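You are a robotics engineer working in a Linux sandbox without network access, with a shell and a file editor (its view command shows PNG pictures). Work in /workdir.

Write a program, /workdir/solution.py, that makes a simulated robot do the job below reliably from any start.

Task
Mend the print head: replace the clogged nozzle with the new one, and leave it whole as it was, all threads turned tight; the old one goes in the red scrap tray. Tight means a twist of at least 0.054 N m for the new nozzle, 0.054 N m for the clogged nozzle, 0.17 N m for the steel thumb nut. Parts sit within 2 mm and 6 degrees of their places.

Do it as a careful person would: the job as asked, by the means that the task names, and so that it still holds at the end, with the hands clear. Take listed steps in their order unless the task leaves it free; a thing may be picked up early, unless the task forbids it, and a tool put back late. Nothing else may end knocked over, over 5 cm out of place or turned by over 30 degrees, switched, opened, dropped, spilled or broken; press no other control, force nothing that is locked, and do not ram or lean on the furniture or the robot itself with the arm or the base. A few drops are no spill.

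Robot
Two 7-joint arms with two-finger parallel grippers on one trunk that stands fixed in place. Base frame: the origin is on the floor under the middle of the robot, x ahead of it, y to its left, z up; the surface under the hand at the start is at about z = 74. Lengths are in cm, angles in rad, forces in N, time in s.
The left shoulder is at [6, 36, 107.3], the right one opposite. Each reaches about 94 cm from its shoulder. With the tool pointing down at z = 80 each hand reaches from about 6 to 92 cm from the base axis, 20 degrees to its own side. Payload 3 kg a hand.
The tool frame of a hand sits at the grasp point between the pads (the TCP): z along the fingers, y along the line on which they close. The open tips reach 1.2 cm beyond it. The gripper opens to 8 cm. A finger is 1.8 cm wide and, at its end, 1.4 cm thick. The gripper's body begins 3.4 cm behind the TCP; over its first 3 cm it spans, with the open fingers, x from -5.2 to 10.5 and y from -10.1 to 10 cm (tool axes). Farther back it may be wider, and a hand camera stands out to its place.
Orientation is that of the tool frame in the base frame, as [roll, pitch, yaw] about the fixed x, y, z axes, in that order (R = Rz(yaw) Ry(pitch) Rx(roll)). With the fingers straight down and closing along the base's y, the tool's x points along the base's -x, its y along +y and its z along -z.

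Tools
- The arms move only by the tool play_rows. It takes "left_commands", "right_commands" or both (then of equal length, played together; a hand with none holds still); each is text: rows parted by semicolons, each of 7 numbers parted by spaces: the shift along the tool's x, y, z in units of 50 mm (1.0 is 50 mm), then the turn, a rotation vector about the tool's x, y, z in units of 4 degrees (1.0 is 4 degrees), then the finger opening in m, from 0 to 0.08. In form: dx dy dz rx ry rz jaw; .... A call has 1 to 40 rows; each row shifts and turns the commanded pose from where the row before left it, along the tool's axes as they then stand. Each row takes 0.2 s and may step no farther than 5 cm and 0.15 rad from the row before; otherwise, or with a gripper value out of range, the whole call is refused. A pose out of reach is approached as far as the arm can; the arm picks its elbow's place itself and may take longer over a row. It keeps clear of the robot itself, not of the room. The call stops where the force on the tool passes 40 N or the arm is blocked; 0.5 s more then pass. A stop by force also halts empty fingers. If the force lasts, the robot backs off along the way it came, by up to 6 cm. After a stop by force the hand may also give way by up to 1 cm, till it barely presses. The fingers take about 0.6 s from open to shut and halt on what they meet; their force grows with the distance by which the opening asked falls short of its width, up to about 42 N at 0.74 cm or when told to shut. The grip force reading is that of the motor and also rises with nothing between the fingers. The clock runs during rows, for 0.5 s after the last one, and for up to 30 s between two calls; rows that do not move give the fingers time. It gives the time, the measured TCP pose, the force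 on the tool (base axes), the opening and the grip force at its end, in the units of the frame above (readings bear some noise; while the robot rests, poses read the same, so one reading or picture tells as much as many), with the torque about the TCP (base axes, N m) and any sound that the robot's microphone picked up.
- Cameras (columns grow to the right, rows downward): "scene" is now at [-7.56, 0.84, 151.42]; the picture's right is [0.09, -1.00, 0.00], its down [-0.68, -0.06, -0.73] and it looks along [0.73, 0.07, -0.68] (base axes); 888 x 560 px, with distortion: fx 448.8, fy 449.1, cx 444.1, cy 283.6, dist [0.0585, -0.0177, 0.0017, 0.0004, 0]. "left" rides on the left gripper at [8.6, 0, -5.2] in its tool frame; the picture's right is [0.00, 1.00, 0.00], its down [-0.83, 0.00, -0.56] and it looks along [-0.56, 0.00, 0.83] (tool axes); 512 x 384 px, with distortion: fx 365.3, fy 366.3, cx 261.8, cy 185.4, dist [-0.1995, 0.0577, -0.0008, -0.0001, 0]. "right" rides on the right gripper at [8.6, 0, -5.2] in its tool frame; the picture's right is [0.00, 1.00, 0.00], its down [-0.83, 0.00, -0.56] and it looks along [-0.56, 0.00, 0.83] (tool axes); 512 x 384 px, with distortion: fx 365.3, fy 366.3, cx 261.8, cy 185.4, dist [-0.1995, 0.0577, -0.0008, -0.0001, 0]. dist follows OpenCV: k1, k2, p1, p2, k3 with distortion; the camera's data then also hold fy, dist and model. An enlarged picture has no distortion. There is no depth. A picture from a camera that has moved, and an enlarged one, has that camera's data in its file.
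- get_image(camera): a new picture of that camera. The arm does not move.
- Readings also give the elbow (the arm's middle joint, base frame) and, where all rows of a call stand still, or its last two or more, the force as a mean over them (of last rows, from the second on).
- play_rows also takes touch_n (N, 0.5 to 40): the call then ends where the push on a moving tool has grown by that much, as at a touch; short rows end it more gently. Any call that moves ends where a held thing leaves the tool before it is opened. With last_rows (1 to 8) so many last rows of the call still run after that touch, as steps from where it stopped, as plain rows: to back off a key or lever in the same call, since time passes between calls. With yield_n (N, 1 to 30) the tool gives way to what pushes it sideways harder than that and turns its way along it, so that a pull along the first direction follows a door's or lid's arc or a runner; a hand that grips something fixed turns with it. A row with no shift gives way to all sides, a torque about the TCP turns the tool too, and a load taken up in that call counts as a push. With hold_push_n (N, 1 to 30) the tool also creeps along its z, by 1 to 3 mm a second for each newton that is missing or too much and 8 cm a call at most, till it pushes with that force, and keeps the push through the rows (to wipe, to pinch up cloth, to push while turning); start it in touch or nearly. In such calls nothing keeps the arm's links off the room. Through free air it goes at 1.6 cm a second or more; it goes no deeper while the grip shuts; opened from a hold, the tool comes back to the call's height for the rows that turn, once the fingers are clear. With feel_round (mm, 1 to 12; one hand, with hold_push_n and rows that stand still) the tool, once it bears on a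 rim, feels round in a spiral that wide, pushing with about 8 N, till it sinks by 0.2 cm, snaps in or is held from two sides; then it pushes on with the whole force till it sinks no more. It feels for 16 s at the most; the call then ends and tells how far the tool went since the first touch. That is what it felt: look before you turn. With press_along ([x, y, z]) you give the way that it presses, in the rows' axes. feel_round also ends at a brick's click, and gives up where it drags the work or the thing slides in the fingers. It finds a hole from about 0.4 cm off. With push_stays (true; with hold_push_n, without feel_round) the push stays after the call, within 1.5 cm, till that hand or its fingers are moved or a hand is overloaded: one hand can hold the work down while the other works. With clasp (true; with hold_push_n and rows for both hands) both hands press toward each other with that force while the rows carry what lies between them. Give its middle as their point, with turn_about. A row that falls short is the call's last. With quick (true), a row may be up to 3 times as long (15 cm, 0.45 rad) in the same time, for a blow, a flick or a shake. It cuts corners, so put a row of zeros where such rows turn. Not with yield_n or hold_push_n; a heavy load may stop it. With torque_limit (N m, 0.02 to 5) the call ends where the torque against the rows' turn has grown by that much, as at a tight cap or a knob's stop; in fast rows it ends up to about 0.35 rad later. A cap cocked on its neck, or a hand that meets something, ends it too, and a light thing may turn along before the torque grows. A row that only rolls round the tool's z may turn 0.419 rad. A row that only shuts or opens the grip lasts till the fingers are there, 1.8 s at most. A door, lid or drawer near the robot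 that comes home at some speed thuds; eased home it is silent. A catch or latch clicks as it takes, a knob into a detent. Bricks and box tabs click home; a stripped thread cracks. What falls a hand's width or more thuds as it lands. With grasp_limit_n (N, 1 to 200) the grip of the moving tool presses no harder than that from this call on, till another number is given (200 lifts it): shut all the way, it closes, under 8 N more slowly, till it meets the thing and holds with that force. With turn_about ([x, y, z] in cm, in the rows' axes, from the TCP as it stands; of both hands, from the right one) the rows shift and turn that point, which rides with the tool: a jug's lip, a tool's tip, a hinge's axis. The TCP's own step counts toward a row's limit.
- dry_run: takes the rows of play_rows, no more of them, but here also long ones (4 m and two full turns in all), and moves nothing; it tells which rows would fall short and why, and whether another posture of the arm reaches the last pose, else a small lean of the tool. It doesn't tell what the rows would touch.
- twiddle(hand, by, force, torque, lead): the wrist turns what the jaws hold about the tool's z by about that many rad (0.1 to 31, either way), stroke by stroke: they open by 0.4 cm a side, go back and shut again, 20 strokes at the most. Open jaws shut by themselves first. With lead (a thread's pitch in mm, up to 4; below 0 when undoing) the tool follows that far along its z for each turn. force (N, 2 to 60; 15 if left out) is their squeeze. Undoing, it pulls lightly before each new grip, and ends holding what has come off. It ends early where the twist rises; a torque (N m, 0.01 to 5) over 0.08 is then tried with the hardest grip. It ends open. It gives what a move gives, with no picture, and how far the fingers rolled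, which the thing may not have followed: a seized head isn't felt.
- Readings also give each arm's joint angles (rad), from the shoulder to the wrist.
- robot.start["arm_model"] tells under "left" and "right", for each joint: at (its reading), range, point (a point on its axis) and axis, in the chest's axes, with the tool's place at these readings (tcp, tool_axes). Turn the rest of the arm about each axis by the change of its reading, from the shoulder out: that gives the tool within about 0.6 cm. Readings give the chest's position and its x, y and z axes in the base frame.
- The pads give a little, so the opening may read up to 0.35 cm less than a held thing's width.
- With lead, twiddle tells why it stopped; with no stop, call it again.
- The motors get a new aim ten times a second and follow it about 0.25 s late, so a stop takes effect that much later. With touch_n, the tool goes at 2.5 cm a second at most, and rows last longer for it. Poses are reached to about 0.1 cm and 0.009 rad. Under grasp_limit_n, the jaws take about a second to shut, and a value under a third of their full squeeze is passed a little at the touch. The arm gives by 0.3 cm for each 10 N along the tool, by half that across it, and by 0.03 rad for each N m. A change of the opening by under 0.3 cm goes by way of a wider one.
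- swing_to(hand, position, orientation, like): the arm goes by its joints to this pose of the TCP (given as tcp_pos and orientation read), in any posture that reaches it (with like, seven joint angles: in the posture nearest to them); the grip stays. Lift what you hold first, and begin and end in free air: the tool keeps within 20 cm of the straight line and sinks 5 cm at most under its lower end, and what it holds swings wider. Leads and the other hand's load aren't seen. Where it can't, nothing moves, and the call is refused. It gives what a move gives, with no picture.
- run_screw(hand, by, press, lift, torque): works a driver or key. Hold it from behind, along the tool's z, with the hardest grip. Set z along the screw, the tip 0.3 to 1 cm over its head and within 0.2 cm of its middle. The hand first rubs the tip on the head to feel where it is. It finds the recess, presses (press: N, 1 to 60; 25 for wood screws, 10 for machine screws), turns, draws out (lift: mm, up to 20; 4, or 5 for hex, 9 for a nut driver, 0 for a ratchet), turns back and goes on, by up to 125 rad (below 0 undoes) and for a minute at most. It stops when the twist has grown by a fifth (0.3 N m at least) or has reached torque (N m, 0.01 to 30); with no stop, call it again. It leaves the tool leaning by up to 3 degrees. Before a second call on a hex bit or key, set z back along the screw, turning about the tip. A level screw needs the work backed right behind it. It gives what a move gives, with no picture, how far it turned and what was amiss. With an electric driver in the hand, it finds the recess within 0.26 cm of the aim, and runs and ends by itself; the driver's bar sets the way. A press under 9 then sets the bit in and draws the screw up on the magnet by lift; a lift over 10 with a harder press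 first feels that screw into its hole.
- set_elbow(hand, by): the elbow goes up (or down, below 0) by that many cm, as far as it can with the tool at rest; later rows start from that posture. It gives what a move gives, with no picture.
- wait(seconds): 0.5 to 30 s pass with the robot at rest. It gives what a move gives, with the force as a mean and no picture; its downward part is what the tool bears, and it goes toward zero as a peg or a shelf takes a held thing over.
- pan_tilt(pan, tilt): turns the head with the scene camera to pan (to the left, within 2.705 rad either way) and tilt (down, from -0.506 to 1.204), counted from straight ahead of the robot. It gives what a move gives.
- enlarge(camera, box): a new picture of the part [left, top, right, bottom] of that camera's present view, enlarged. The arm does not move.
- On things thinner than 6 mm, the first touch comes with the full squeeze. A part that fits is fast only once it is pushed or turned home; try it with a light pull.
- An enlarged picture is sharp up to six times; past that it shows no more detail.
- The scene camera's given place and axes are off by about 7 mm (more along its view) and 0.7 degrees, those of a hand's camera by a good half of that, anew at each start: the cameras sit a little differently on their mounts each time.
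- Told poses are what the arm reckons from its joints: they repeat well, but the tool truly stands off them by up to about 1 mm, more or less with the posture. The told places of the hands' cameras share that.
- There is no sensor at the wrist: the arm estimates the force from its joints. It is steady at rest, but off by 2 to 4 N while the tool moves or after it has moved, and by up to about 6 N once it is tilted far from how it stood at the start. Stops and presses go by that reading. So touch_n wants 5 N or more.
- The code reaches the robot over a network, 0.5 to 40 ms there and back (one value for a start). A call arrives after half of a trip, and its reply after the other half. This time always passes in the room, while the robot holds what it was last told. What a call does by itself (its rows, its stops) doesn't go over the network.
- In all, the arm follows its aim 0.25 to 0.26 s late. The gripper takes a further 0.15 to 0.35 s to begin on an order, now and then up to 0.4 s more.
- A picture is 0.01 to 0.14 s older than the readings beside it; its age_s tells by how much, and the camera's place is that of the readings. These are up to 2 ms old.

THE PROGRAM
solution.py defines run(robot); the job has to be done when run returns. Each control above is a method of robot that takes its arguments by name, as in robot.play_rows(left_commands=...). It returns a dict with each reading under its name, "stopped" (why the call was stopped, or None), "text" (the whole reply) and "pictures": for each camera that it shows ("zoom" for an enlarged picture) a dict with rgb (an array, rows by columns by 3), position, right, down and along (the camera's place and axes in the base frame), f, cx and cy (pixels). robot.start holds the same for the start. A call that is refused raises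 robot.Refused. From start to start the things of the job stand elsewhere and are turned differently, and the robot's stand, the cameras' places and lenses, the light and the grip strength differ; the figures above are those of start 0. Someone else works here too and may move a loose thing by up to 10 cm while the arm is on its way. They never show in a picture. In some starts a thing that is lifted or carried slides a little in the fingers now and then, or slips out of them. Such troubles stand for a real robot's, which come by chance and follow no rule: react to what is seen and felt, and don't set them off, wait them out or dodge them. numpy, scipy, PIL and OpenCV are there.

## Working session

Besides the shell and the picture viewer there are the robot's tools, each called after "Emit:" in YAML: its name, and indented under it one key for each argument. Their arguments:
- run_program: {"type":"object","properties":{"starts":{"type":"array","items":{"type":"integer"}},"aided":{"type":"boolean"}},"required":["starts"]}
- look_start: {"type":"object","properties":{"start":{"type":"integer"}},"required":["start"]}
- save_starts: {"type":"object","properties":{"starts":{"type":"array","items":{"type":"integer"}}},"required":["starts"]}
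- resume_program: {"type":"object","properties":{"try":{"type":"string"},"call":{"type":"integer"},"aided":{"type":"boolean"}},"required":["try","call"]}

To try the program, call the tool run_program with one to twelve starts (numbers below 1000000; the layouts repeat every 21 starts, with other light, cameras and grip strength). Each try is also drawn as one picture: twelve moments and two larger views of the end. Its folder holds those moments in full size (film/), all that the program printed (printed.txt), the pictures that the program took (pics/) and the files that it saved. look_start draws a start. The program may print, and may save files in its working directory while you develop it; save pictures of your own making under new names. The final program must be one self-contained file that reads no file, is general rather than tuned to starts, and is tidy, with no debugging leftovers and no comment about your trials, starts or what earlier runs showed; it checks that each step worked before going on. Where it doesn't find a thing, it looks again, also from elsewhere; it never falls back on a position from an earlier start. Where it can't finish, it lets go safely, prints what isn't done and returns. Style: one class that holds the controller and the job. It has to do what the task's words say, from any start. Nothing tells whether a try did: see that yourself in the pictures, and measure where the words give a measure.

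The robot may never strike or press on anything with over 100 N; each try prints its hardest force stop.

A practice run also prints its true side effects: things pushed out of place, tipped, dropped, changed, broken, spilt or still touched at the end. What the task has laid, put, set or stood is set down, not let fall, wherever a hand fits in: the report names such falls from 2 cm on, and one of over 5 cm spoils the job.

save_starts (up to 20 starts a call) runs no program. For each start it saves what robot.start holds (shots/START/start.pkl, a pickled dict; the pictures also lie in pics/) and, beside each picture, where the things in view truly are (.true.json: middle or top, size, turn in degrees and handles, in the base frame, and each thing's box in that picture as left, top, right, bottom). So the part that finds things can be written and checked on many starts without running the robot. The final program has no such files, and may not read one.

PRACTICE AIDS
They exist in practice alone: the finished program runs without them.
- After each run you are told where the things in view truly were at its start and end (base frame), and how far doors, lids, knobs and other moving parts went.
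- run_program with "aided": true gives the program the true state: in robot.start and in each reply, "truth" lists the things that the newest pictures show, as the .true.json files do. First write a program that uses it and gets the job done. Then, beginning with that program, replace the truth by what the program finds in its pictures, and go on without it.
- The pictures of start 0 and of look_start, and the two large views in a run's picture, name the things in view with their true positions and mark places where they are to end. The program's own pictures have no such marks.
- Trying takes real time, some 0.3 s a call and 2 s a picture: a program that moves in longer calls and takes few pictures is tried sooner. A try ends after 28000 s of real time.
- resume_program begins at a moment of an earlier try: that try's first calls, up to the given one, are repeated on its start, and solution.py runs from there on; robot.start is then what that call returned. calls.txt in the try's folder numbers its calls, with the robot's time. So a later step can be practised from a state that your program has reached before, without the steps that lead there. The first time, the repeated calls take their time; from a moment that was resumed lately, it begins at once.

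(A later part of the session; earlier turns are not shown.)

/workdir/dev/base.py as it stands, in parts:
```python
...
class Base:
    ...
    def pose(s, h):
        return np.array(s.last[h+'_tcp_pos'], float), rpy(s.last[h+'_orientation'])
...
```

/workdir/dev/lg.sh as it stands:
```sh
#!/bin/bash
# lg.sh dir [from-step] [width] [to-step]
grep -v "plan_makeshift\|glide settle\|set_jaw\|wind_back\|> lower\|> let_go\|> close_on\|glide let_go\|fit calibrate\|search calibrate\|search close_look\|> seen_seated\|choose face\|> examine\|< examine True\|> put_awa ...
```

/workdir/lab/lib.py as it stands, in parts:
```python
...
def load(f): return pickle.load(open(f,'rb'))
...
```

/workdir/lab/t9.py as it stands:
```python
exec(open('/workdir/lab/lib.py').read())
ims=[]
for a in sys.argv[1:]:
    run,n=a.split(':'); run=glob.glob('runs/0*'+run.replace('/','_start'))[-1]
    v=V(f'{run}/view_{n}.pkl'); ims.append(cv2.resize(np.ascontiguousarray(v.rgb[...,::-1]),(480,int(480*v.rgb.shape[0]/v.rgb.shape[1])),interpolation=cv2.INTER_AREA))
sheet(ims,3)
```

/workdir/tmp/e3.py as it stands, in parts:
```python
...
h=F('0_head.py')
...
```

```bash
cd /workdir && python3 lab/t9.py 40/64:337 40/64:344 40/52:537 40/52:540 40/52:546 40/52:548 && ls runs/040_start64/film | head -20; sed -n '/v327/,/v337/p' runs/040_start64/log.txt | cut -c1-260
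```

```text
00_0s.png
01_74s.png
02_121s.png
03_155s.png
04_220s.png
05_317s.png
06_440s.png
07_622s.png
08_858s.png
09_1014s.png
10_1191s.png
11_1386s.png
      fit look thumb nut v327 0.69 moved [-0.03 -0.05  0.  ] [71.13 -7.62 75.19] yaw -37 tilt 64.0 TRUE ([71.3, -7.5, 75.1], -104.0, 60)
      fit look thumb nut v327 0.71 moved [0.09 0.01 0.  ] [71.19 -7.64 75.19] yaw -31 tilt 64.0 TRUE ([71.3, -7.5, 75.1], -104.0, 60)
      search verify thumb nut 0.45
  > lower #330 t708
  < lower 0.0022261538659762437
  > close_on #333 t712 thumb nut
  < close_on True
  < pick_up True
  > set_in #335 t716
    choose set_in 36 left [75.56  0.61 82.94] yaw -130 pitch 49 roll -0 cost 0.02 room [0.92 7.39 3.  ] spare 3.8 0.0s
    carry thumb nut 21 top 85
  > check_load #337 t721
      fit check_load thumb nut v337 0.78 moved [ 0.03  0.16 -0.  ] [75.97  1.25 83.04] yaw -23 tilt 1.9 TRUE ([76.0, 1.2, 83.1], -104.0, 2)
```

View /workdir/tmp/m.png

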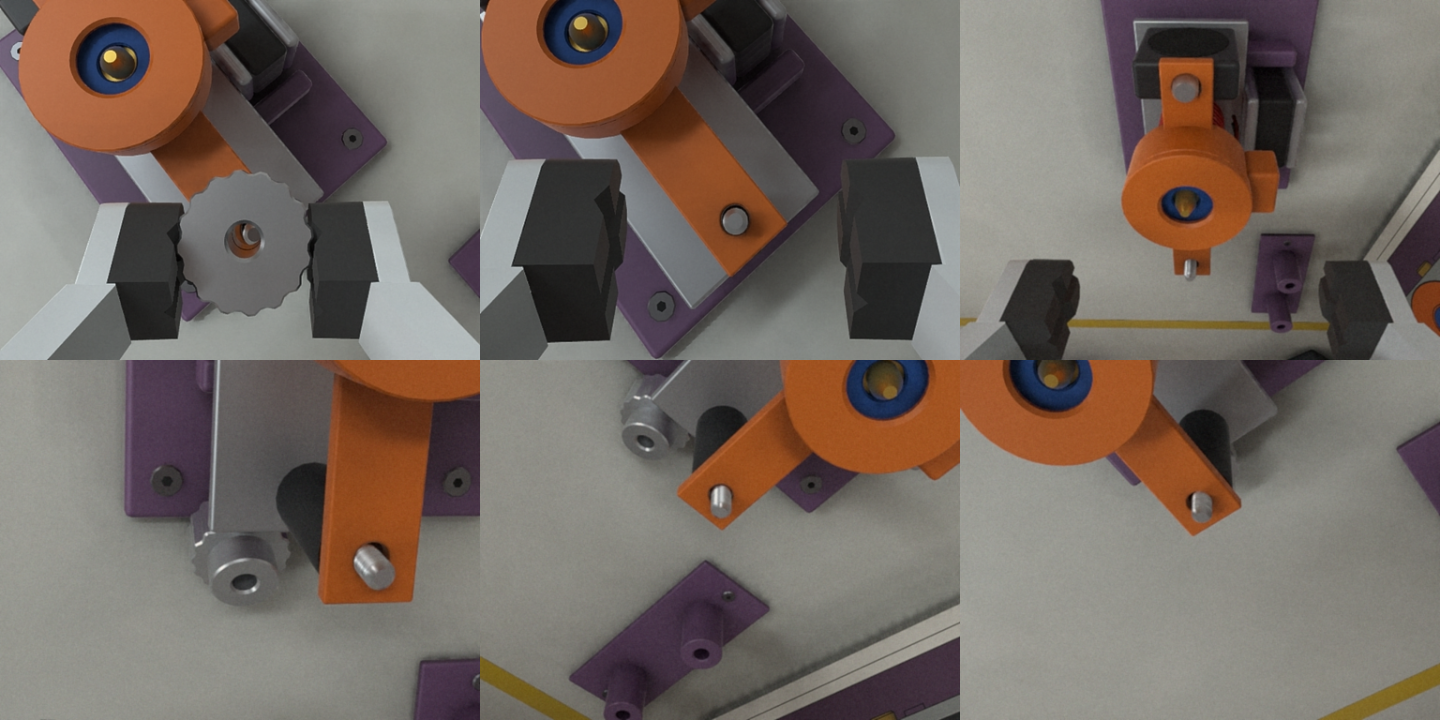

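```bash
cd /workdir && dev/lg.sh 040_start61 5 150 | grep "choose\|park \|DROPPED\|INJECT" | sed -n '8,70p' | uniq | cut -c1-130; python3 - <<'E'
import pickle,glob,sys
sys.path.insert(0,'/workdir')
exec(open('/workdir/lab/lib.py').read())
for n in range(546,670):
    try: w=pickle.load(open(f'runs/040_start52/view_{n}.pkl','rb'))
    except Exception as e: continue
    t=w['truth'].get('cooling duct')
    print(n, t and t.get('centre'), end='; ')
E
grep "fit check_head" runs/040_start52/log.txt | tail -3
```

```text
 choose set_in 36 right [73.5 -2.7 81.8] yaw 220 pitch 90 roll 0 cost 1.5 room [0.4 1.7 3. ] spare 14.9
 > park #257 t465
 choose park 3600 right [55.1 3.5 75.6] yaw 220 pitch 0 roll 0 cost 15.6 room [2.8 0.5 3. ] spare 16.7
 INJECT NEW [57.9 2.5 78.6]
 DROPPED #259 {'NEW': array([54.84, -0.13, 85.5])}
 < park False
 choose plan_grasp 312 right [62.1 2.6 75.9] yaw 33 pitch -30 roll 0 cost 8.1 room [0.0 0.5 3. ] spare 18.7
 choose plan_grasp 75 right [61.9 2.4 75.8] yaw 33 pitch -30 roll 0 cost 6.6 room [0.3 0.3 3. ] spare 18.9
 choose plan_grasp 75 right [61.8 2.4 75.8] yaw 32 pitch -30 roll 0 cost 6.2 room [0.3 0.3 3. ] spare 18.9
 choose set_in 36 None
 > park #283 t506
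 choose park 3600 right [79.4 8.7 75.5] yaw 210 pitch 23 roll 0 cost 15.5 room [1.0 0.1 2.9] spare 0.2
 < park False
 choose plan_grasp 56 left [76.2 16.3 75.7] yaw -160 pitch 20 roll 0 cost 6.8 room [2.9 0.3 1.4] spare 11.4
 choose plan_grasp 27 left [76.2 16.3 75.7] yaw -160 pitch 20 roll 0 cost 6.8 room [2.9 0.3 1.4] spare 11.4
 choose plan_grasp 27 left [76.3 16.4 75.7] yaw -163 pitch 20 roll 0 cost 6.8 room [2.9 0.3 1.4] spare 11.5
 choose set_in 36 None
 > park #336 t601
 choose park 3600 left [79.2 10.7 75.5] yaw -150 pitch 20 roll 0 cost 15.1 room [2.0 0.1 1.8] spare 6.0
 < park False
 choose plan_grasp 56 left [79.3 10.5 75.7] yaw -149 pitch 20 roll 0 cost 6.8 room [2.2 0.3 1.9] spare 5.8
 choose plan_grasp 27 left [79.3 10.5 75.6] yaw -149 pitch 15 roll 0 cost 6.4 room [2.6 0.3 1.0] spare 5.0
 choose plan_grasp 41 left [79.3 10.6 75.6] yaw -152 pitch 15 roll 0 cost 6.4 room [2.2 0.3 1.0] spare 5.2
 choose set_in 36 None
 > park #361 t639
 choose park 3600 left [79.3 10.7 75.4] yaw -120 pitch 15 roll 0 cost 15.1 room [2.5 0.1 1.3 ] spare 2.9
 < park False
 choose plan_grasp 56 left [79.2 10.6 75.6] yaw -121 pitch 20 roll 0 cost 6.7 room [2.3 0.2 2.2 ] spare 3.2
 choose plan_grasp 27 left [79.3 10.7 75.6] yaw -121 pitch 15 roll 0 cost 6.2 room [2.7 0.2 1.3] spare 3.0
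 choose plan_grasp 41 left [79.3 10.7 75.6] yaw -121 pitch 15 roll 0 cost 6.2 room [2.7 0.2 1.3] spare 3.0
 choose set_in 36 None
 > park #388 t676
 choose park 3600 left [79.4 10.7 75.4] yaw -110 pitch 15 roll 0 cost 14.8 room [1.9 0.1 1.2] spare 2.0
 < park False
 choose plan_grasp 56 left [79.3 10.8 75.6 ] yaw -110 pitch 10 roll 0 cost 6.1 room [2.3 0.3 0.8] spare 2.2
 choose plan_grasp 61 left [79.3 10.8 75.6 ] yaw -110 pitch 10 roll 0 cost 6.1 room [2.3 0.3 0.8] spare 2.2
 choose plan_grasp 61 left [79.2 10.5 75.5] yaw -109 pitch 10 roll 0 cost 6.1 room [2.2 0.2 1.0] spare 2.1
 choose set_in 36 None
 > park #414 t713
 choose park 3600 left [79.3 10.4 75.4] yaw -110 pitch 10 roll 0 cost 14.4 room [2.0 0.1 1.1 ] spare 2.1
 < park False
 choose plan_grasp 56 left [79.3 10.8 75.6] yaw -110 pitch 10 roll 0 cost 6.0 room [2.3 0.3 0.9] spare 2.3
 choose plan_grasp 61 left [79.3 10.8 75.6] yaw -110 pitch 10 roll 0 cost 6.0 room [2.3 0.3 0.9] spare 2.3
 choose plan_grasp 61 left [79.3 10.7 75.6] yaw -110 pitch 10 roll 0 cost 6.0 room [2.3 0.3 0.9] spare 2.2
 choose set_in 36 None
 > park #440 t750
 choose park 3600 left [79.4 10.7 75.4] yaw -110 pitch 10 roll 0 cost 14.7 room [2.2 0.1 0.8] spare 2.1
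 < park False
 choose plan_grasp 56 left [79.2 10.8 75.6] yaw -110 pitch 10 roll 0 cost 6.0 room [2.3 0.3 0.9] spare 2.3
 choose plan_grasp 61 left [79.2 10.8 75.6] yaw -110 pitch 10 roll 0 cost 6.0 room [2.3 0.3 0.9] spare 2.3
 choose set_in 36 None
 > park #469 t788
 choose park 3600 left [79.4 10.7 75.4] yaw -110 pitch 10 roll 0 cost 15.5 room [2.1 0.1 0.8] spare 2.1
 < park False
 choose plan_grasp 56 left [79.4 10.7 75.6] yaw -109 pitch 10 roll 0 cost 6.1 room [2.3 0.3 0.8] spare 2.1
 choose plan_grasp 61 left [79.3 10.4 75.6] yaw -109 pitch 10 roll 0 cost 6.1 room [2.2 0.3 1.0] spare 2.1
 choose set_in 36 None
 > park #495 t825
 choose park 3600 left [79.3 10.4 75.4] yaw -110 pitch 10 roll 0 cost 14.4 room [2.1 0.1 1.1] spare 2.1
 < park False
 choose plan_grasp 56 left [78.8 10.8 75.5] yaw -110 pitch 10 roll 0 cost 5.7 room [2.2 0.2 1.1] spare 2.7
546 [76.4, 5.3, 81.2]; 548 [76.4, 5.3, 81.2]; 550 [76.4, 5.3, 81.2]; 551 [76.4, 5.3, 81.2]; 552 [76.4, 5.3, 81.2]; 553 [76.4, 5.3, 81.2]; 554 [76.4, 5.3, 81.2]; 555 [76.4, 5.3, 81.2]; 557 [76.4, 5.3, 81.2]; 559 [76.4, 5.3, 81.2]; 562 [76.4, 5.3, 81.2]; 565 [76.4, 5.3, 81.2]; 572 [76.3, 6.5, 82.8]; 575 [76.3, 6.5, 82.8]; 577 [76.3, 6.5, 82.8]; 578 [76.3, 6.5, 82.8]; 579 [76.3, 6.5, 82.8]; 580 [76.3, 6.5, 82.8]; 581 [76.3, 6.5, 82.8]; 582 [76.3, 6.5, 82.8]; 585 [76.3, 6.3, 82.8]; 588 [86.2, 14.9, 76.4]; 593 [88.4, 14.8, 75.0]; 596 [88.4, 14.8, 75.0]; 610 [88.4, 14.8, 75.0]; 611 [88.4, 14.8, 75.0]; 613 [88.4, 14.8, 75.0]; 615 [88.4, 14.8, 75.0]; 619 [88.4, 14.8, 75.0]; 622 [88.4, 14.8, 75.0]; 634 [88.4, 14.8, 75.0]; 635 [88.4, 14.8, 75.0]; 636 [88.4, 14.8, 75.0]; 637 [88.4, 14.8, 75.0]; 638 [88.4, 14.8, 75.0]; 639 [88.4, 14.8, 75.0]; 641 [88.4, 14.8, 75.0]; 643 [88.4, 14.8, 75.0]; 646 [88.4, 14.8, 75.0]; 649 [88.4, 14.8, 75.0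]; 658 [88.4, 14.8, 75.0]; 665 [88.4, 14.8, 75.0]; 668 [88.4, 14.8, 75.0];       fit check_head print head v530 0.77 moved [ 0.   -0.02  0.  ] [76.06  6.08 78.24] yaw -90 tilt 0.0 TRUE None
      fit check_head print head v658 0.59 moved [0.03 0.02 0.  ] [76.1   6.1  78.24] yaw -90 tilt 0.0 TRUE None
      fit check_head print head v668 0.39 moved [-0.05  0.    0.  ] [76.05  6.1  78.28] yaw -90 tilt 0.0 TRUE None
```

```bash
cd /workdir && cat lab/t21.py lab/lib.py; cat dev/ed.py; nproc
```

```text
exec(open('/workdir/lab/lib.py').read())
exec(''.join(open(f).read() for f in sorted(glob.glob('/workdir/src/[1-9]_*.py'))))
import re
from multiprocessing import Pool
def one(f):
    v=V(f); d=v.d
    if d['who']!='set_in' or d['held'] is None: return
    j=Repair.__new__(Repair); j.now=d['now']; j.hand=d['camera']; j.held=d['held']; j.held.part=part=THINGS[j.held.part.name]
    t=tr(list(d['truth'].values()),part.name.split()[-1] if part is not NEW else 'new')
    if not t: return
    hd=d['head']; log=open(f.rsplit('/',1)[0]+'/log.txt').read()
    c0=to_world(j.load_pose(),part.grip); t0=time.time()
    shares=[]; g=globals(); _f=g['fit']
    def ff(*a,**k):
        r=_f(*a,**k); shares.append(r[0]); return r
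    g['fit']=ff; ok=j.check_load(v); g['fit']=_f
    p=j.load_pose(); c=to_world(p,vec(0.45,-0.8,1) if part is DUCT else part.solids[:,7].max()/2*UP)
    pitch=np.arctan2(j.tool()[1][2,0],-j.tool()[1][2,2])/DEG
    err=c-vec(*t['centre'])
    return '%s %s pitch %.0f ok %d first %.2f best %.2f n %d moved %s err %s tilt %.0f/%s %.1fs'%(f[5:-4],part.name.split()[-1],pitch,ok,shares[0],max(shares),len(shares),to_world(p,part.grip)-c0,err,np.arccos(p[1][2,2])/DEG,t.get('tilt'),time.time()-t0),abs(pitch)>25 or shares[0]<0.75
fs=[]
for d in sorted(sum((glob.glob('runs/'+a) for a in sys.argv[1:]),[])):
    try: fs+=['%s/view_%s.pkl'%(d,n) for n in re.findall(r'fit check_load .*? v(\d+)',open(d+'/log.txt').read())]
    except: pass
with Pool(4) as P:
    for r in P.map(one,fs):
        if r and r[1]: print(r[0])
import pickle,time,sys
exec(open('/workdir/src/0_head.py').read())
np.set_printoptions(precision=2,suppress=True,linewidth=160)
def load(f): return pickle.load(open(f,'rb'))
def draw(v,thing,pose,im=None,s=2,col=(0,255,0),step=.12):
    if im is None: im=cv2.resize(np.ascontiguousarray(v.rgb[...,::-1]),None,fx=s,fy=s,interpolation=cv2.INTER_CUBIC)
    P,T=visible_edges(v,thing,pose,step)
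    for u in project(v,to_world(pose,P)):
        if np.abs(u).max()<5000: cv2.circle(im,tuple(np.round(((u+.5)*s-.5)*16).astype(int)),12,col,-1,cv2.LINE_AA,4)
    return im
def sheet(ims,cols,out='/workdir/tmp/m.png'):
    h=max(i.shape[0] for i in ims); w=max(i.shape[1] for i in ims)
    W=np.zeros((h*((len(ims)+cols-1)//cols),w*cols,3),np.uint8)
    for k,i in enumerate(ims): W[k//cols*h:k//cols*h+i.shape[0],k%cols*w:k%cols*w+i.shape[1]]=i
    cv2.imwrite(out,W)
def tr(T,n):
    for t in T:
        if n in t['name'] and ('centre' in t or 'top' in t): return t
import glob
def V(path):
    d=load(path); rgb=cv2.imdecode(d['jpg'],1)[...,::-1].copy()
    v=Record(rgb=rgb,tone=cv2.GaussianBlur(np.sqrt(rgb.astype(np.float32)),(0,0),1),tool=d['tool'],told=d['told'],f=d['f'],centre=d['centre'],blockers=d['blockers'],d=d)
    return corrected(v,d['fix'])
def job(run,step):
    g=globals()
    if 'Repair' not in g: exec(''.join(open(f).read() for f in sorted(glob.glob('/workdir/src/[1-9]_*.py'))),g)
    n,st=load(f'/workdir/runs/{run}/state_{step}.pkl'); j=Repair.__new__(Repair); vars(j).update(st); j.mounted=[THINGS[k] for k in j.mounted]
    j.now={'chest position':[0,0,107.3]}
    return j
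def chartim(j,x0=55,x1=115,y0=-55,y1=45,s=10):
    X,Y=np.meshgrid(np.arange(x1,x0,-1/s),np.arange(y1,y0,-1/s),indexing='ij')
    h=j.heights(np.c_[X.ravel(),Y.ravel(),0*X.ravel()]).reshape(X.shape)
    im=cv2.applyColorMap(np.uint8(np.clip(h*16,0,255)),cv2.COLORMAP_TURBO)
    return im,lambda p:(int((y1-p[1])*s),int((x1-p[0])*s))
import re
class F:
    def __init__(s,n): s.n='/workdir/src/'+n; s.t=open(s.n).read()
    def rep(s,a,b,count=1):
        assert a in s.t,('missing',a[:70]); assert count!=1 or s.t.count(a)==1,('many',a[:70]); s.t=s.t.replace(a,b); return s
    def fn(s,name,new):
        """replace a whole def"""
        m=re.search(r'^( *)def %s\('%name,s.t,re.M); assert m,name
        ind=m.group(1); e=re.search(r'\n\n+(?= {0,%d}\S)'%len(ind),s.t[m.end():])
        end=m.end()+e.start() if e else len(s.t.rstrip('\n'))
        s.t=s.t[:m.start()]+new.strip('\n')+s.t[end:]; return s
    def save(s): open(s.n,'w').write(s.t)
2
```

```bash
cd /workdir && time python3 lab/t21.py '03[4-9]*' '040*' 2>&1 | cut -c1-170
```

```text
035_start49/view_270 nozzle pitch 86 ok 1 first 0.90 best 0.90 n 1 moved [ 0.09  0.05 -0.02] err [0.07 0.07 0.03] tilt 1/0 0.1s
038_start35/view_254 nozzle pitch 70 ok 1 first 0.77 best 0.89 n 9 moved [-0.09 -0.09 -0.02] err [ 0.06  0.14 -0.13] tilt 1/0 0.8s
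038_start35/view_254 nozzle pitch 70 ok 1 first 0.77 best 0.89 n 9 moved [-0.09 -0.09 -0.02] err [ 0.06  0.14 -0.13] tilt 1/0 0.6s
038_start35/view_254 nozzle pitch 70 ok 1 first 0.77 best 0.89 n 9 moved [-0.09 -0.09 -0.02] err [ 0.06  0.14 -0.13] tilt 1/0 1.1s
038_start35/view_254 nozzle pitch 70 ok 1 first 0.77 best 0.89 n 9 moved [-0.09 -0.09 -0.02] err [ 0.06  0.14 -0.13] tilt 1/0 1.3s
038_start35/view_254 nozzle pitch 70 ok 1 first 0.77 best 0.89 n 9 moved [-0.09 -0.09 -0.02] err [ 0.06  0.14 -0.13] tilt 1/0 1.0s
038_start35/view_254 nozzle pitch 70 ok 1 first 0.77 best 0.89 n 9 moved [-0.09 -0.09 -0.02] err [ 0.06  0.14 -0.13] tilt 1/0 0.9s
038_start35/view_254 nozzle pitch 70 ok 1 first 0.77 best 0.89 n 9 moved [-0.09 -0.09 -0.02] err [ 0.06  0.14 -0.13] tilt 1/0 1.3s
038_start35/view_254 nozzle pitch 70 ok 1 first 0.77 best 0.89 n 9 moved [-0.09 -0.09 -0.02] err [ 0.06  0.14 -0.13] tilt 1/0 1.2s
038_start35/view_254 nozzle pitch 70 ok 1 first 0.77 best 0.89 n 9 moved [-0.09 -0.09 -0.02] err [ 0.06  0.14 -0.13] tilt 1/0 0.8s
039_start44/view_170 nozzle pitch -17 ok 1 first 0.61 best 0.61 n 9 moved [-0.03 -0.02 -0.02] err [ 0.09 -0.08  0.02] tilt 1/9 0.8s
039_start44/view_178 nozzle pitch -17 ok 1 first 0.62 best 0.64 n 9 moved [-0.01 -0.01 -0.02] err [ 0.12 -0.1  -0.02] tilt 3/7 1.0s
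039_start44/view_186 nozzle pitch -19 ok 1 first 0.57 best 0.60 n 9 moved [-0.   -0.03  0.  ] err [ 0.16 -0.09  0.  ] tilt 1/9 0.9s
039_start44/view_194 nozzle pitch -20 ok 1 first 0.62 best 0.65 n 9 moved [-0.04 -0.01  0.03] err [ 0.08 -0.1  -0.05] tilt 1/9 1.0s
039_start44/view_376 nut pitch 49 ok 1 first 0.84 best 0.84 n 1 moved [ 0.03 -0.02  0.  ] err [ 0.1  -0.13  0.04] tilt 1/3 0.1s
039_start47/view_173 nozzle pitch 0 ok 1 first 0.44 best 0.84 n 9 moved [0.12 0.02 0.17] err [ 0.06  0.35 -0.19] tilt 2/2 1.0s
039_start52/view_215 nozzle pitch -15 ok 1 first 0.67 best 0.71 n 9 moved [ 0.05  0.01 -0.  ] err [0.02 0.06 0.1 ] tilt 0/2 0.7s
039_start52/view_223 nozzle pitch -16 ok 1 first 0.69 best 0.77 n 9 moved [ 0.02  0.07 -0.03] err [0.03 0.1  0.07] tilt 0/2 0.4s
039_start52/view_231 nozzle pitch -16 ok 1 first 0.68 best 0.78 n 9 moved [ 0.01 -0.02  0.01] err [ 0.13 -0.04  0.1 ] tilt 13/2 0.4s
039_start52/view_239 nozzle pitch -3 ok 1 first 0.49 best 0.81 n 9 moved [ 0.04  0.04 -0.02] err [0.08 0.05 0.06] tilt 10/16 0.9s
039_start52/view_247 nozzle pitch -13 ok 1 first 0.68 best 0.82 n 9 moved [-0.05 -0.02 -0.02] err [0.02 0.09 0.01] tilt 6/9 1.1s
039_start53/view_263 nozzle pitch 70 ok 1 first 0.53 best 0.94 n 9 moved [ 0.15  0.   -0.01] err [ 0.17 -0.07 -0.17] tilt 0/0 1.1s
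039_start54/view_176 nozzle pitch -15 ok 1 first 0.74 best 0.85 n 9 moved [0.04 0.08 0.07] err [0.13 0.03 0.11] tilt 1/1 1.1s
039_start58/view_221 nozzle pitch 61 ok 0 first 0.00 best 0.00 n 9 moved [0. 0. 0.] err [-0.05 -0.01 -0.03] tilt 24/24 0.3s
039_start58/view_280 nozzle pitch 75 ok 1 first 0.85 best 0.85 n 1 moved [-0.01 -0.04 -0.01] err [ 0.01 -0.08 -0.  ] tilt 2/0 0.1s
039_start61/view_199 nozzle pitch 70 ok 1 first 0.91 best 0.91 n 1 moved [ 0.02 -0.07 -0.05] err [ 0.01 -0.06 -0.25] tilt 1/0 0.1s
039_start63/view_298 nut pitch 0 ok 1 first 0.37 best 0.86 n 9 moved [ 0.03  0.05 -0.3 ] err [-0.03 -0.07  0.02] tilt 1/0 0.9s
040_start52/view_510 cover pitch -0 ok 1 first 0.69 best 0.93 n 9 moved [ 0.   -0.06  0.14] err [0.03 0.04 0.04] tilt 1/1 1.2s
040_start52/view_658 nut pitch 44 ok 1 first 0.71 best 0.86 n 9 moved [ 0.1   0.13 -0.02] err [0.12 0.09 0.01] tilt 0/1 0.7s
040_start54/view_442 duct pitch 40 ok 1 first 0.82 best 0.82 n 1 moved [ 0.04  0.03 -0.02] err [ 0.09 -0.    0.05] tilt 2/5 0.1s
040_start61/view_189 nozzle pitch 68 ok 1 first 0.74 best 0.79 n 9 moved [ 0.06 -0.06 -0.02] err [-0.1  -0.06 -0.07] tilt 23/23 0.9s
040_start61/view_198 nozzle pitch 70 ok 1 first 0.79 best 0.84 n 9 moved [-0.03  0.01 -0.04] err [-0.06 -0.02 -0.06] tilt 22/21 1.3s
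040_start61/view_207 nozzle pitch 71 ok 1 first 0.85 best 0.85 n 1 moved [ 0.01  0.02 -0.04] err [-0.02 -0.03 -0.09] tilt 19/20 0.0s
040_start61/view_216 nozzle pitch 72 ok 1 first 0.86 best 0.86 n 1 moved [ 0.03 -0.01 -0.01] err [-0.08 -0.07 -0.11] tilt 18/19 0.1s
040_start61/view_225 nozzle pitch 73 ok 1 first 0.83 best 0.83 n 1 moved [ 0.01  0.   -0.03] err [-0.01 -0.05 -0.13] tilt 18/18 0.1s
040_start61/view_234 nozzle pitch 73 ok 1 first 0.88 best 0.88 n 1 moved [-0.    0.02 -0.02] err [-0.05 -0.05 -0.17] tilt 17/17 0.2s
040_start61/view_243 nozzle pitch 74 ok 1 first 0.84 best 0.84 n 1 moved [ 0.02 -0.02 -0.03] err [ 0.01  0.01 -0.22] tilt 16/17 0.1s
040_start61/view_252 nozzle pitch 74 ok 1 first 0.83 best 0.83 n 1 moved [-0.    0.03 -0.03] err [-0.03  0.01 -0.28] tilt 16/16 0.1s
040_start64/view_337 nut pitch 49 ok 1 first 0.78 best 0.86 n 9 moved [-0.04  0.14 -0.02] err [-0.15 -0.02 -0.08] tilt 7/2 1.2s
040_start65/view_185 nozzle pitch -20 ok 1 first 0.48 best 0.85 n 9 moved [-0.01  0.13  0.05] err [-0.22  0.08  0.02] tilt 1/2 0.7s
040_start65/view_243 cover pitch 55 ok 1 first 0.55 best 0.72 n 9 moved [-0.05 -0.05 -0.1 ] err [-0.05  0.01  0.05] tilt 9/2 0.3s
040_start65/view_417 nut pitch 55 ok 1 first 0.68 best 0.92 n 9 moved [-0.08  0.21  0.05] err [-0.04  0.05 -0.22] tilt 8/2 1.0s
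040_start66/view_210 nozzle pitch 90 ok 1 first 0.96 best 0.96 n 1 moved [ 0.01  0.   -0.04] err [-0.04 -0.02 -0.08] tilt 1/0 0.1s
040_start68/view_160 nozzle pitch 0 ok 1 first 0.67 best 0.85 n 9 moved [-0.03 -0.07 -0.12] err [-0.01  0.11  0.01] tilt 2/3 0.9s
040_start68/view_214 cover pitch -0 ok 1 first 0.73 best 0.93 n 9 moved [-0.01  0.08  0.09] err [-0.06  0.18 -0.01] tilt 1/0 0.6s
real	0m11.935s
user	0m21.986s
sys	0m0.525s
```

```bash
cd /workdir && grep -n "v170\|v178\|v186\|v194" -A1 runs/039_start44/log.txt | cut -c1-200 | head -30; grep "#17[0-9] \|#18[0-9] " runs/039_start44/log.txt | cut -c1-200; python3 - <<'E'
exec(open('/workdir/lab/lib.py').read())
for f in ('039_start44/view_170','039_start44/view_178','039_start52/view_231','039_start52/view_239'):
    d=load('runs/'+f+'.pkl'); h=d['held']; print(f,h.width,d['now'][d['camera']+'_gripper_width'],h.pose[0],h.pose[1][:,2], d['truth']['new nozzle'])
E
python3 lab/t22.py 39/44:170 39/44:178 39/52:231
```

```text
147:      fit check_load new nozzle v170 0.61 moved [-0.03 -0.02 -0.02] [75.99 -9.18 83.02] yaw -84 tilt 0.7 TRUE ([75.9, -9.1, 83.0], -125.0, 9)
148-      load [75.99 -9.18 83.02] yaw -84 tilt 0.7
--
150:      fit check_head print head v170 0.84 moved [-0.06  0.05  0.  ] [76.07 -9.03 77.68] yaw -90 tilt 0.0 TRUE None
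151-  > lower #173 t401
--
157:      fit check_load new nozzle v178 0.62 moved [-0.01 -0.01 -0.02] [76.02 -9.1  82.98] yaw -85 tilt 3.1 TRUE ([75.9, -9.0, 83.0], -126.0, 7)
158-      load [76.02 -9.1  82.98] yaw -85 tilt 3.1
--
160:      fit check_head print head v178 0.85 moved [ 0.02 -0.    0.  ] [76.09 -9.03 77.68] yaw -90 tilt 0.0 TRUE None
161-  > lower #181 t408
--
167:      fit check_load new nozzle v186 0.57 moved [-0.   -0.02  0.  ] [76.06 -9.09 83.  ] yaw -84 tilt 1.1 TRUE ([75.9, -9.0, 83.0], -126.0, 9)
168-      load [76.06 -9.09 83.  ] yaw -84 tilt 1.1
--
170:      fit check_head print head v186 0.85 moved [-0.01 -0.03  0.  ] [76.08 -9.06 77.68] yaw -90 tilt 0.0 TRUE None
171-  > lower #189 t416
--
177:      fit check_load new nozzle v194 0.62 moved [-0.03 -0.02  0.03] [75.98 -9.1  83.05] yaw -84 tilt 1.4 TRUE ([75.9, -9.0, 83.1], -126.0, 9)
178-      load [75.98 -9.1  83.05] yaw -84 tilt 1.4
--
180:      fit check_head print head v194 0.86 moved [0.02 0.02 0.  ] [76.1  -9.05 77.68] yaw -90 tilt 0.0 TRUE None
181-  > lower #196 t422
  > check_load #170 t398
  > lower #173 t401
   #174 t402 glide lower [75.86, -8.89, 83.97] F [-1.1, 1.2, 0.2] w 1.6 T 0.15 TOUCH 
   #175 t404 glide lower [75.87, -8.88, 83.97] F [-1.3, 0.6, -0.4] w 1.6 T 0.12 TOUCH 
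  > check_load #178 t405
  > lower #181 t408
   #182 t410 glide lower [76.0, -8.83, 83.98] F [-0.5, -0.1, 1.1] w 1.6 T 0.26 TOUCH 
   #183 t411 glide lower [75.98, -8.88, 83.97] F [0.7, -0.9, 1.1] w 1.6 T 0.25 TOUCH 
  > check_load #186 t412
  > lower #189 t416
039_start44/view_170 1.62 1.62 [0.84 0.64 3.35] [-0.29 -0.24 -0.93] {'name': 'new nozzle', 'centre': [75.9, -9.1, 83.0], 'size': [1.5, 1.5, 4.0], 'yaw': -125.0, 'tilt': 9, 'foot_top_z': [80.9, 85.1]}
039_start44/view_178 1.62 1.6 [0.87 0.68 3.35] [-0.28 -0.26 -0.92] {'name': 'new nozzle', 'centre': [75.9, -9.0, 83.0], 'size': [1.5, 1.5, 4.0], 'yaw': -126.0, 'tilt': 7, 'foot_top_z': [80.9, 85.1]}
039_start52/view_231 1.39 1.39 [0.82 0.13 3.53] [-0.28 -0.01 -0.96] {'name': 'new nozzle', 'centre': [76.0, 5.9, 83.0], 'size': [1.5, 1.5, 4.0], 'yaw': -102.0, 'tilt': 2, 'foot_top_z': [80.9, 85.0]}
039_start52/view_239 1.39 1.39 [0.17 0.15 3.63] [-0.04 -0.02 -1.  ] {'name': 'new nozzle', 'centre': [75.9, 6.2, 83.0], 'size': [1.5, 1.5, 4.0], 'yaw': -103.0, 'tilt': 16, 'foot_top_z': [80.8, 85.2]}
```

View /workdir/tmp/m.png

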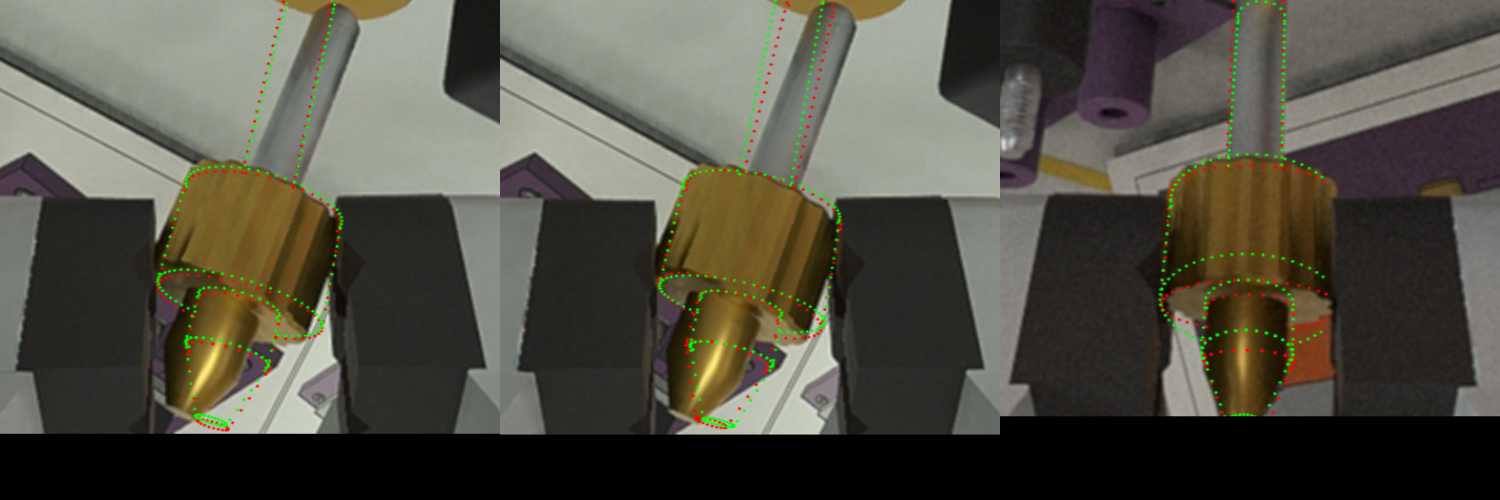

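```bash
cd /workdir && cp -r src src_v3 && cat > solution.py <<'E'
def run(robot):
    def show(o):
        print({k: v for k, v in o.items() if 'reach' in k or k in ('stopped', 'right_tcp_pos', 'time', 'right_orientation')}); print(o['text'][-500:])
    show(robot.play_rows(right_commands=';'.join(['-0.8 0 0 0 0 0 0.08'] * 16 + ['0.2 0 0 0 0 0 0.08'] * 2)))
    show(robot.play_rows(right_commands='0.2 0 0 0 0 0 0.08'))
    show(robot.play_rows(right_commands='0.2 0 0 0 0 0 0.08'))
E
```

```text
(no output)
```

Emit:
run_program:
  starts: [0]
  aided: true

```text
start 0: the program ran to its end; ended at 4 s after 3 calls; force stops 0; side effects: none; picture: runs/041_start0/film.png
truly, at the start (base frame, cm): cooling duct middle [76.4, 0.2, 81.2], turned -90.0 degrees; new nozzle middle [66.3, -16.8, 76.0], turned -162.0 degrees; silicone heater cover middle [76.0, 1.0, 80.7], turned -90.0 degrees; steel thumb nut middle [76.0, -4.0, 81.5], turned -90.0 degrees; clogged nozzle middle [76.0, 1.0, 80.4], turned -90.0 degrees; red scrap tray top [77.0, 16.5, 74.4], turned -90.0 degrees; printed plant pot middle [65.0, -29.0, 76.4], turned -90.0 degrees; printed impeller middle [65.0, -38.0, 75.3], turned -70.0 degrees; shipping label middle [84.2, -34.3, 81.5], turned -45.0 degrees; red scrap tray middle [77.0, 16.5, 75.2], turned -90.0 degrees; label feeder middle [86.1, -32.4, 77.7], turned -45.0 degrees
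truly, at the end (base frame, cm): cooling duct middle [76.4, 0.2, 81.2], turned -90.0 degrees; new nozzle middle [66.3, -16.8, 76.0], turned -162.0 degrees; silicone heater cover middle [76.0, 1.0, 80.7], turned -90.0 degrees; steel thumb nut middle [76.0, -4.0, 81.5], turned -90.0 degrees; clogged nozzle middle [76.0, 1.0, 80.4], turned -90.0 degrees; red scrap tray top [77.0, 16.5, 74.4], turned -90.0 degrees; shipping label middle [84.2, -34.3, 81.5], turned -45.0 degrees; label feeder middle [86.1, -32.4, 77.7], turned -45.0 degrees; printed plant pot middle [65.0, -29.0, 76.4], turned -90.0 degrees; red scrap tray middle [77.0, 16.5, 75.2], turned -90.0 degrees; printed impeller middle [65.0, -38.0, 75.3], turned -70.0 degrees; leaflet middle [101.9, 1.0, 87.3], turned -88.0 degrees
{'stopped': None, 'time': 2.2, 'right_tcp_pos': [81.55, -21.75, 109.85], 'right_orientation': [-3.141, 0.0, -3.14], 'right hand out of reach, approached as far as the arm can': 'row 6 (row 6: the arm is stretched; short by 2.9 cm and 0.0 rad)'}
_torque: [-0.14, -0.02, 0.05]
right_gripper_width: 8.0
right_grasp_force: 0.2
right_joint angles: [0.173, 0.984, 0.047, 0.469, -0.038, 1.688, 0.194]
right_elbow: [36.39, -30.29, 117.91]
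right hand out of reach, approached as far as the arm can: row 6 (row 6: the arm is stretched; short by 2.9 cm and 0.0 rad)
right joints allow a turn about the tool's z of: [1.92, -3.84]
chest position: [0.0, 0.0, 107.3]
chest axes: [[1.0, 0.0, 0.0], [0.0, 1.0, 0.0], [0.0, 0.0, 1.0]]
head pan, tilt: [0.094, 0.75]
{'stopped': None, 'time': 3.0, 'right_tcp_pos': [80.49, -21.74, 109.88], 'right_orientation': [-3.141, 0.0, -3.14]}
: [80.49, -21.74, 109.88]
right_orientation: [-3.141, 0.0, -3.14]
right_wrist_force: [-1.0, 0.2, -0.1]
right_torque: [0.15, -0.05, 0.08]
right_gripper_width: 8.0
right_grasp_force: 0.0
right_joint angles: [0.175, 0.803, 0.031, 0.794, -0.023, 1.545, 0.195]
right_elbow: [33.99, -30.79, 123.31]
right joints allow a turn about the tool's z of: [1.92, -4.014]
chest position: [-0.02, 0.0, 107.3]
chest axes: [[1.0, -0.0001, 0.0002], [0.0001, 1.0, 0.0], [-0.0002, 0.0, 1.0]]
head pan, tilt: [0.094, 0.75]
{'stopped': None, 'time': 3.7, 'right_tcp_pos': [79.59, -21.73, 109.83], 'right_orientation': [-3.141, 0.0, -3.14]}
p_pos: [79.59, -21.73, 109.83]
right_orientation: [-3.141, 0.0, -3.14]
right_wrist_force: [-0.4, 0.0, -0.7]
right_torque: [0.03, -0.16, 0.0]
right_gripper_width: 8.0
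right_grasp_force: 0.0
right_joint angles: [0.175, 0.73, 0.033, 0.92, -0.021, 1.492, 0.199]
right_elbow: [32.8, -31.0, 125.3]
right joints allow a turn about the tool's z of: [1.92, -4.014]
chest position: [0.02, -0.01, 107.3]
chest axes: [[1.0, 0.0, -0.0002], [0.0, 1.0, 0.0001], [0.0002, -0.0001, 1.0]]
head pan, tilt: [0.094, 0.75]
```

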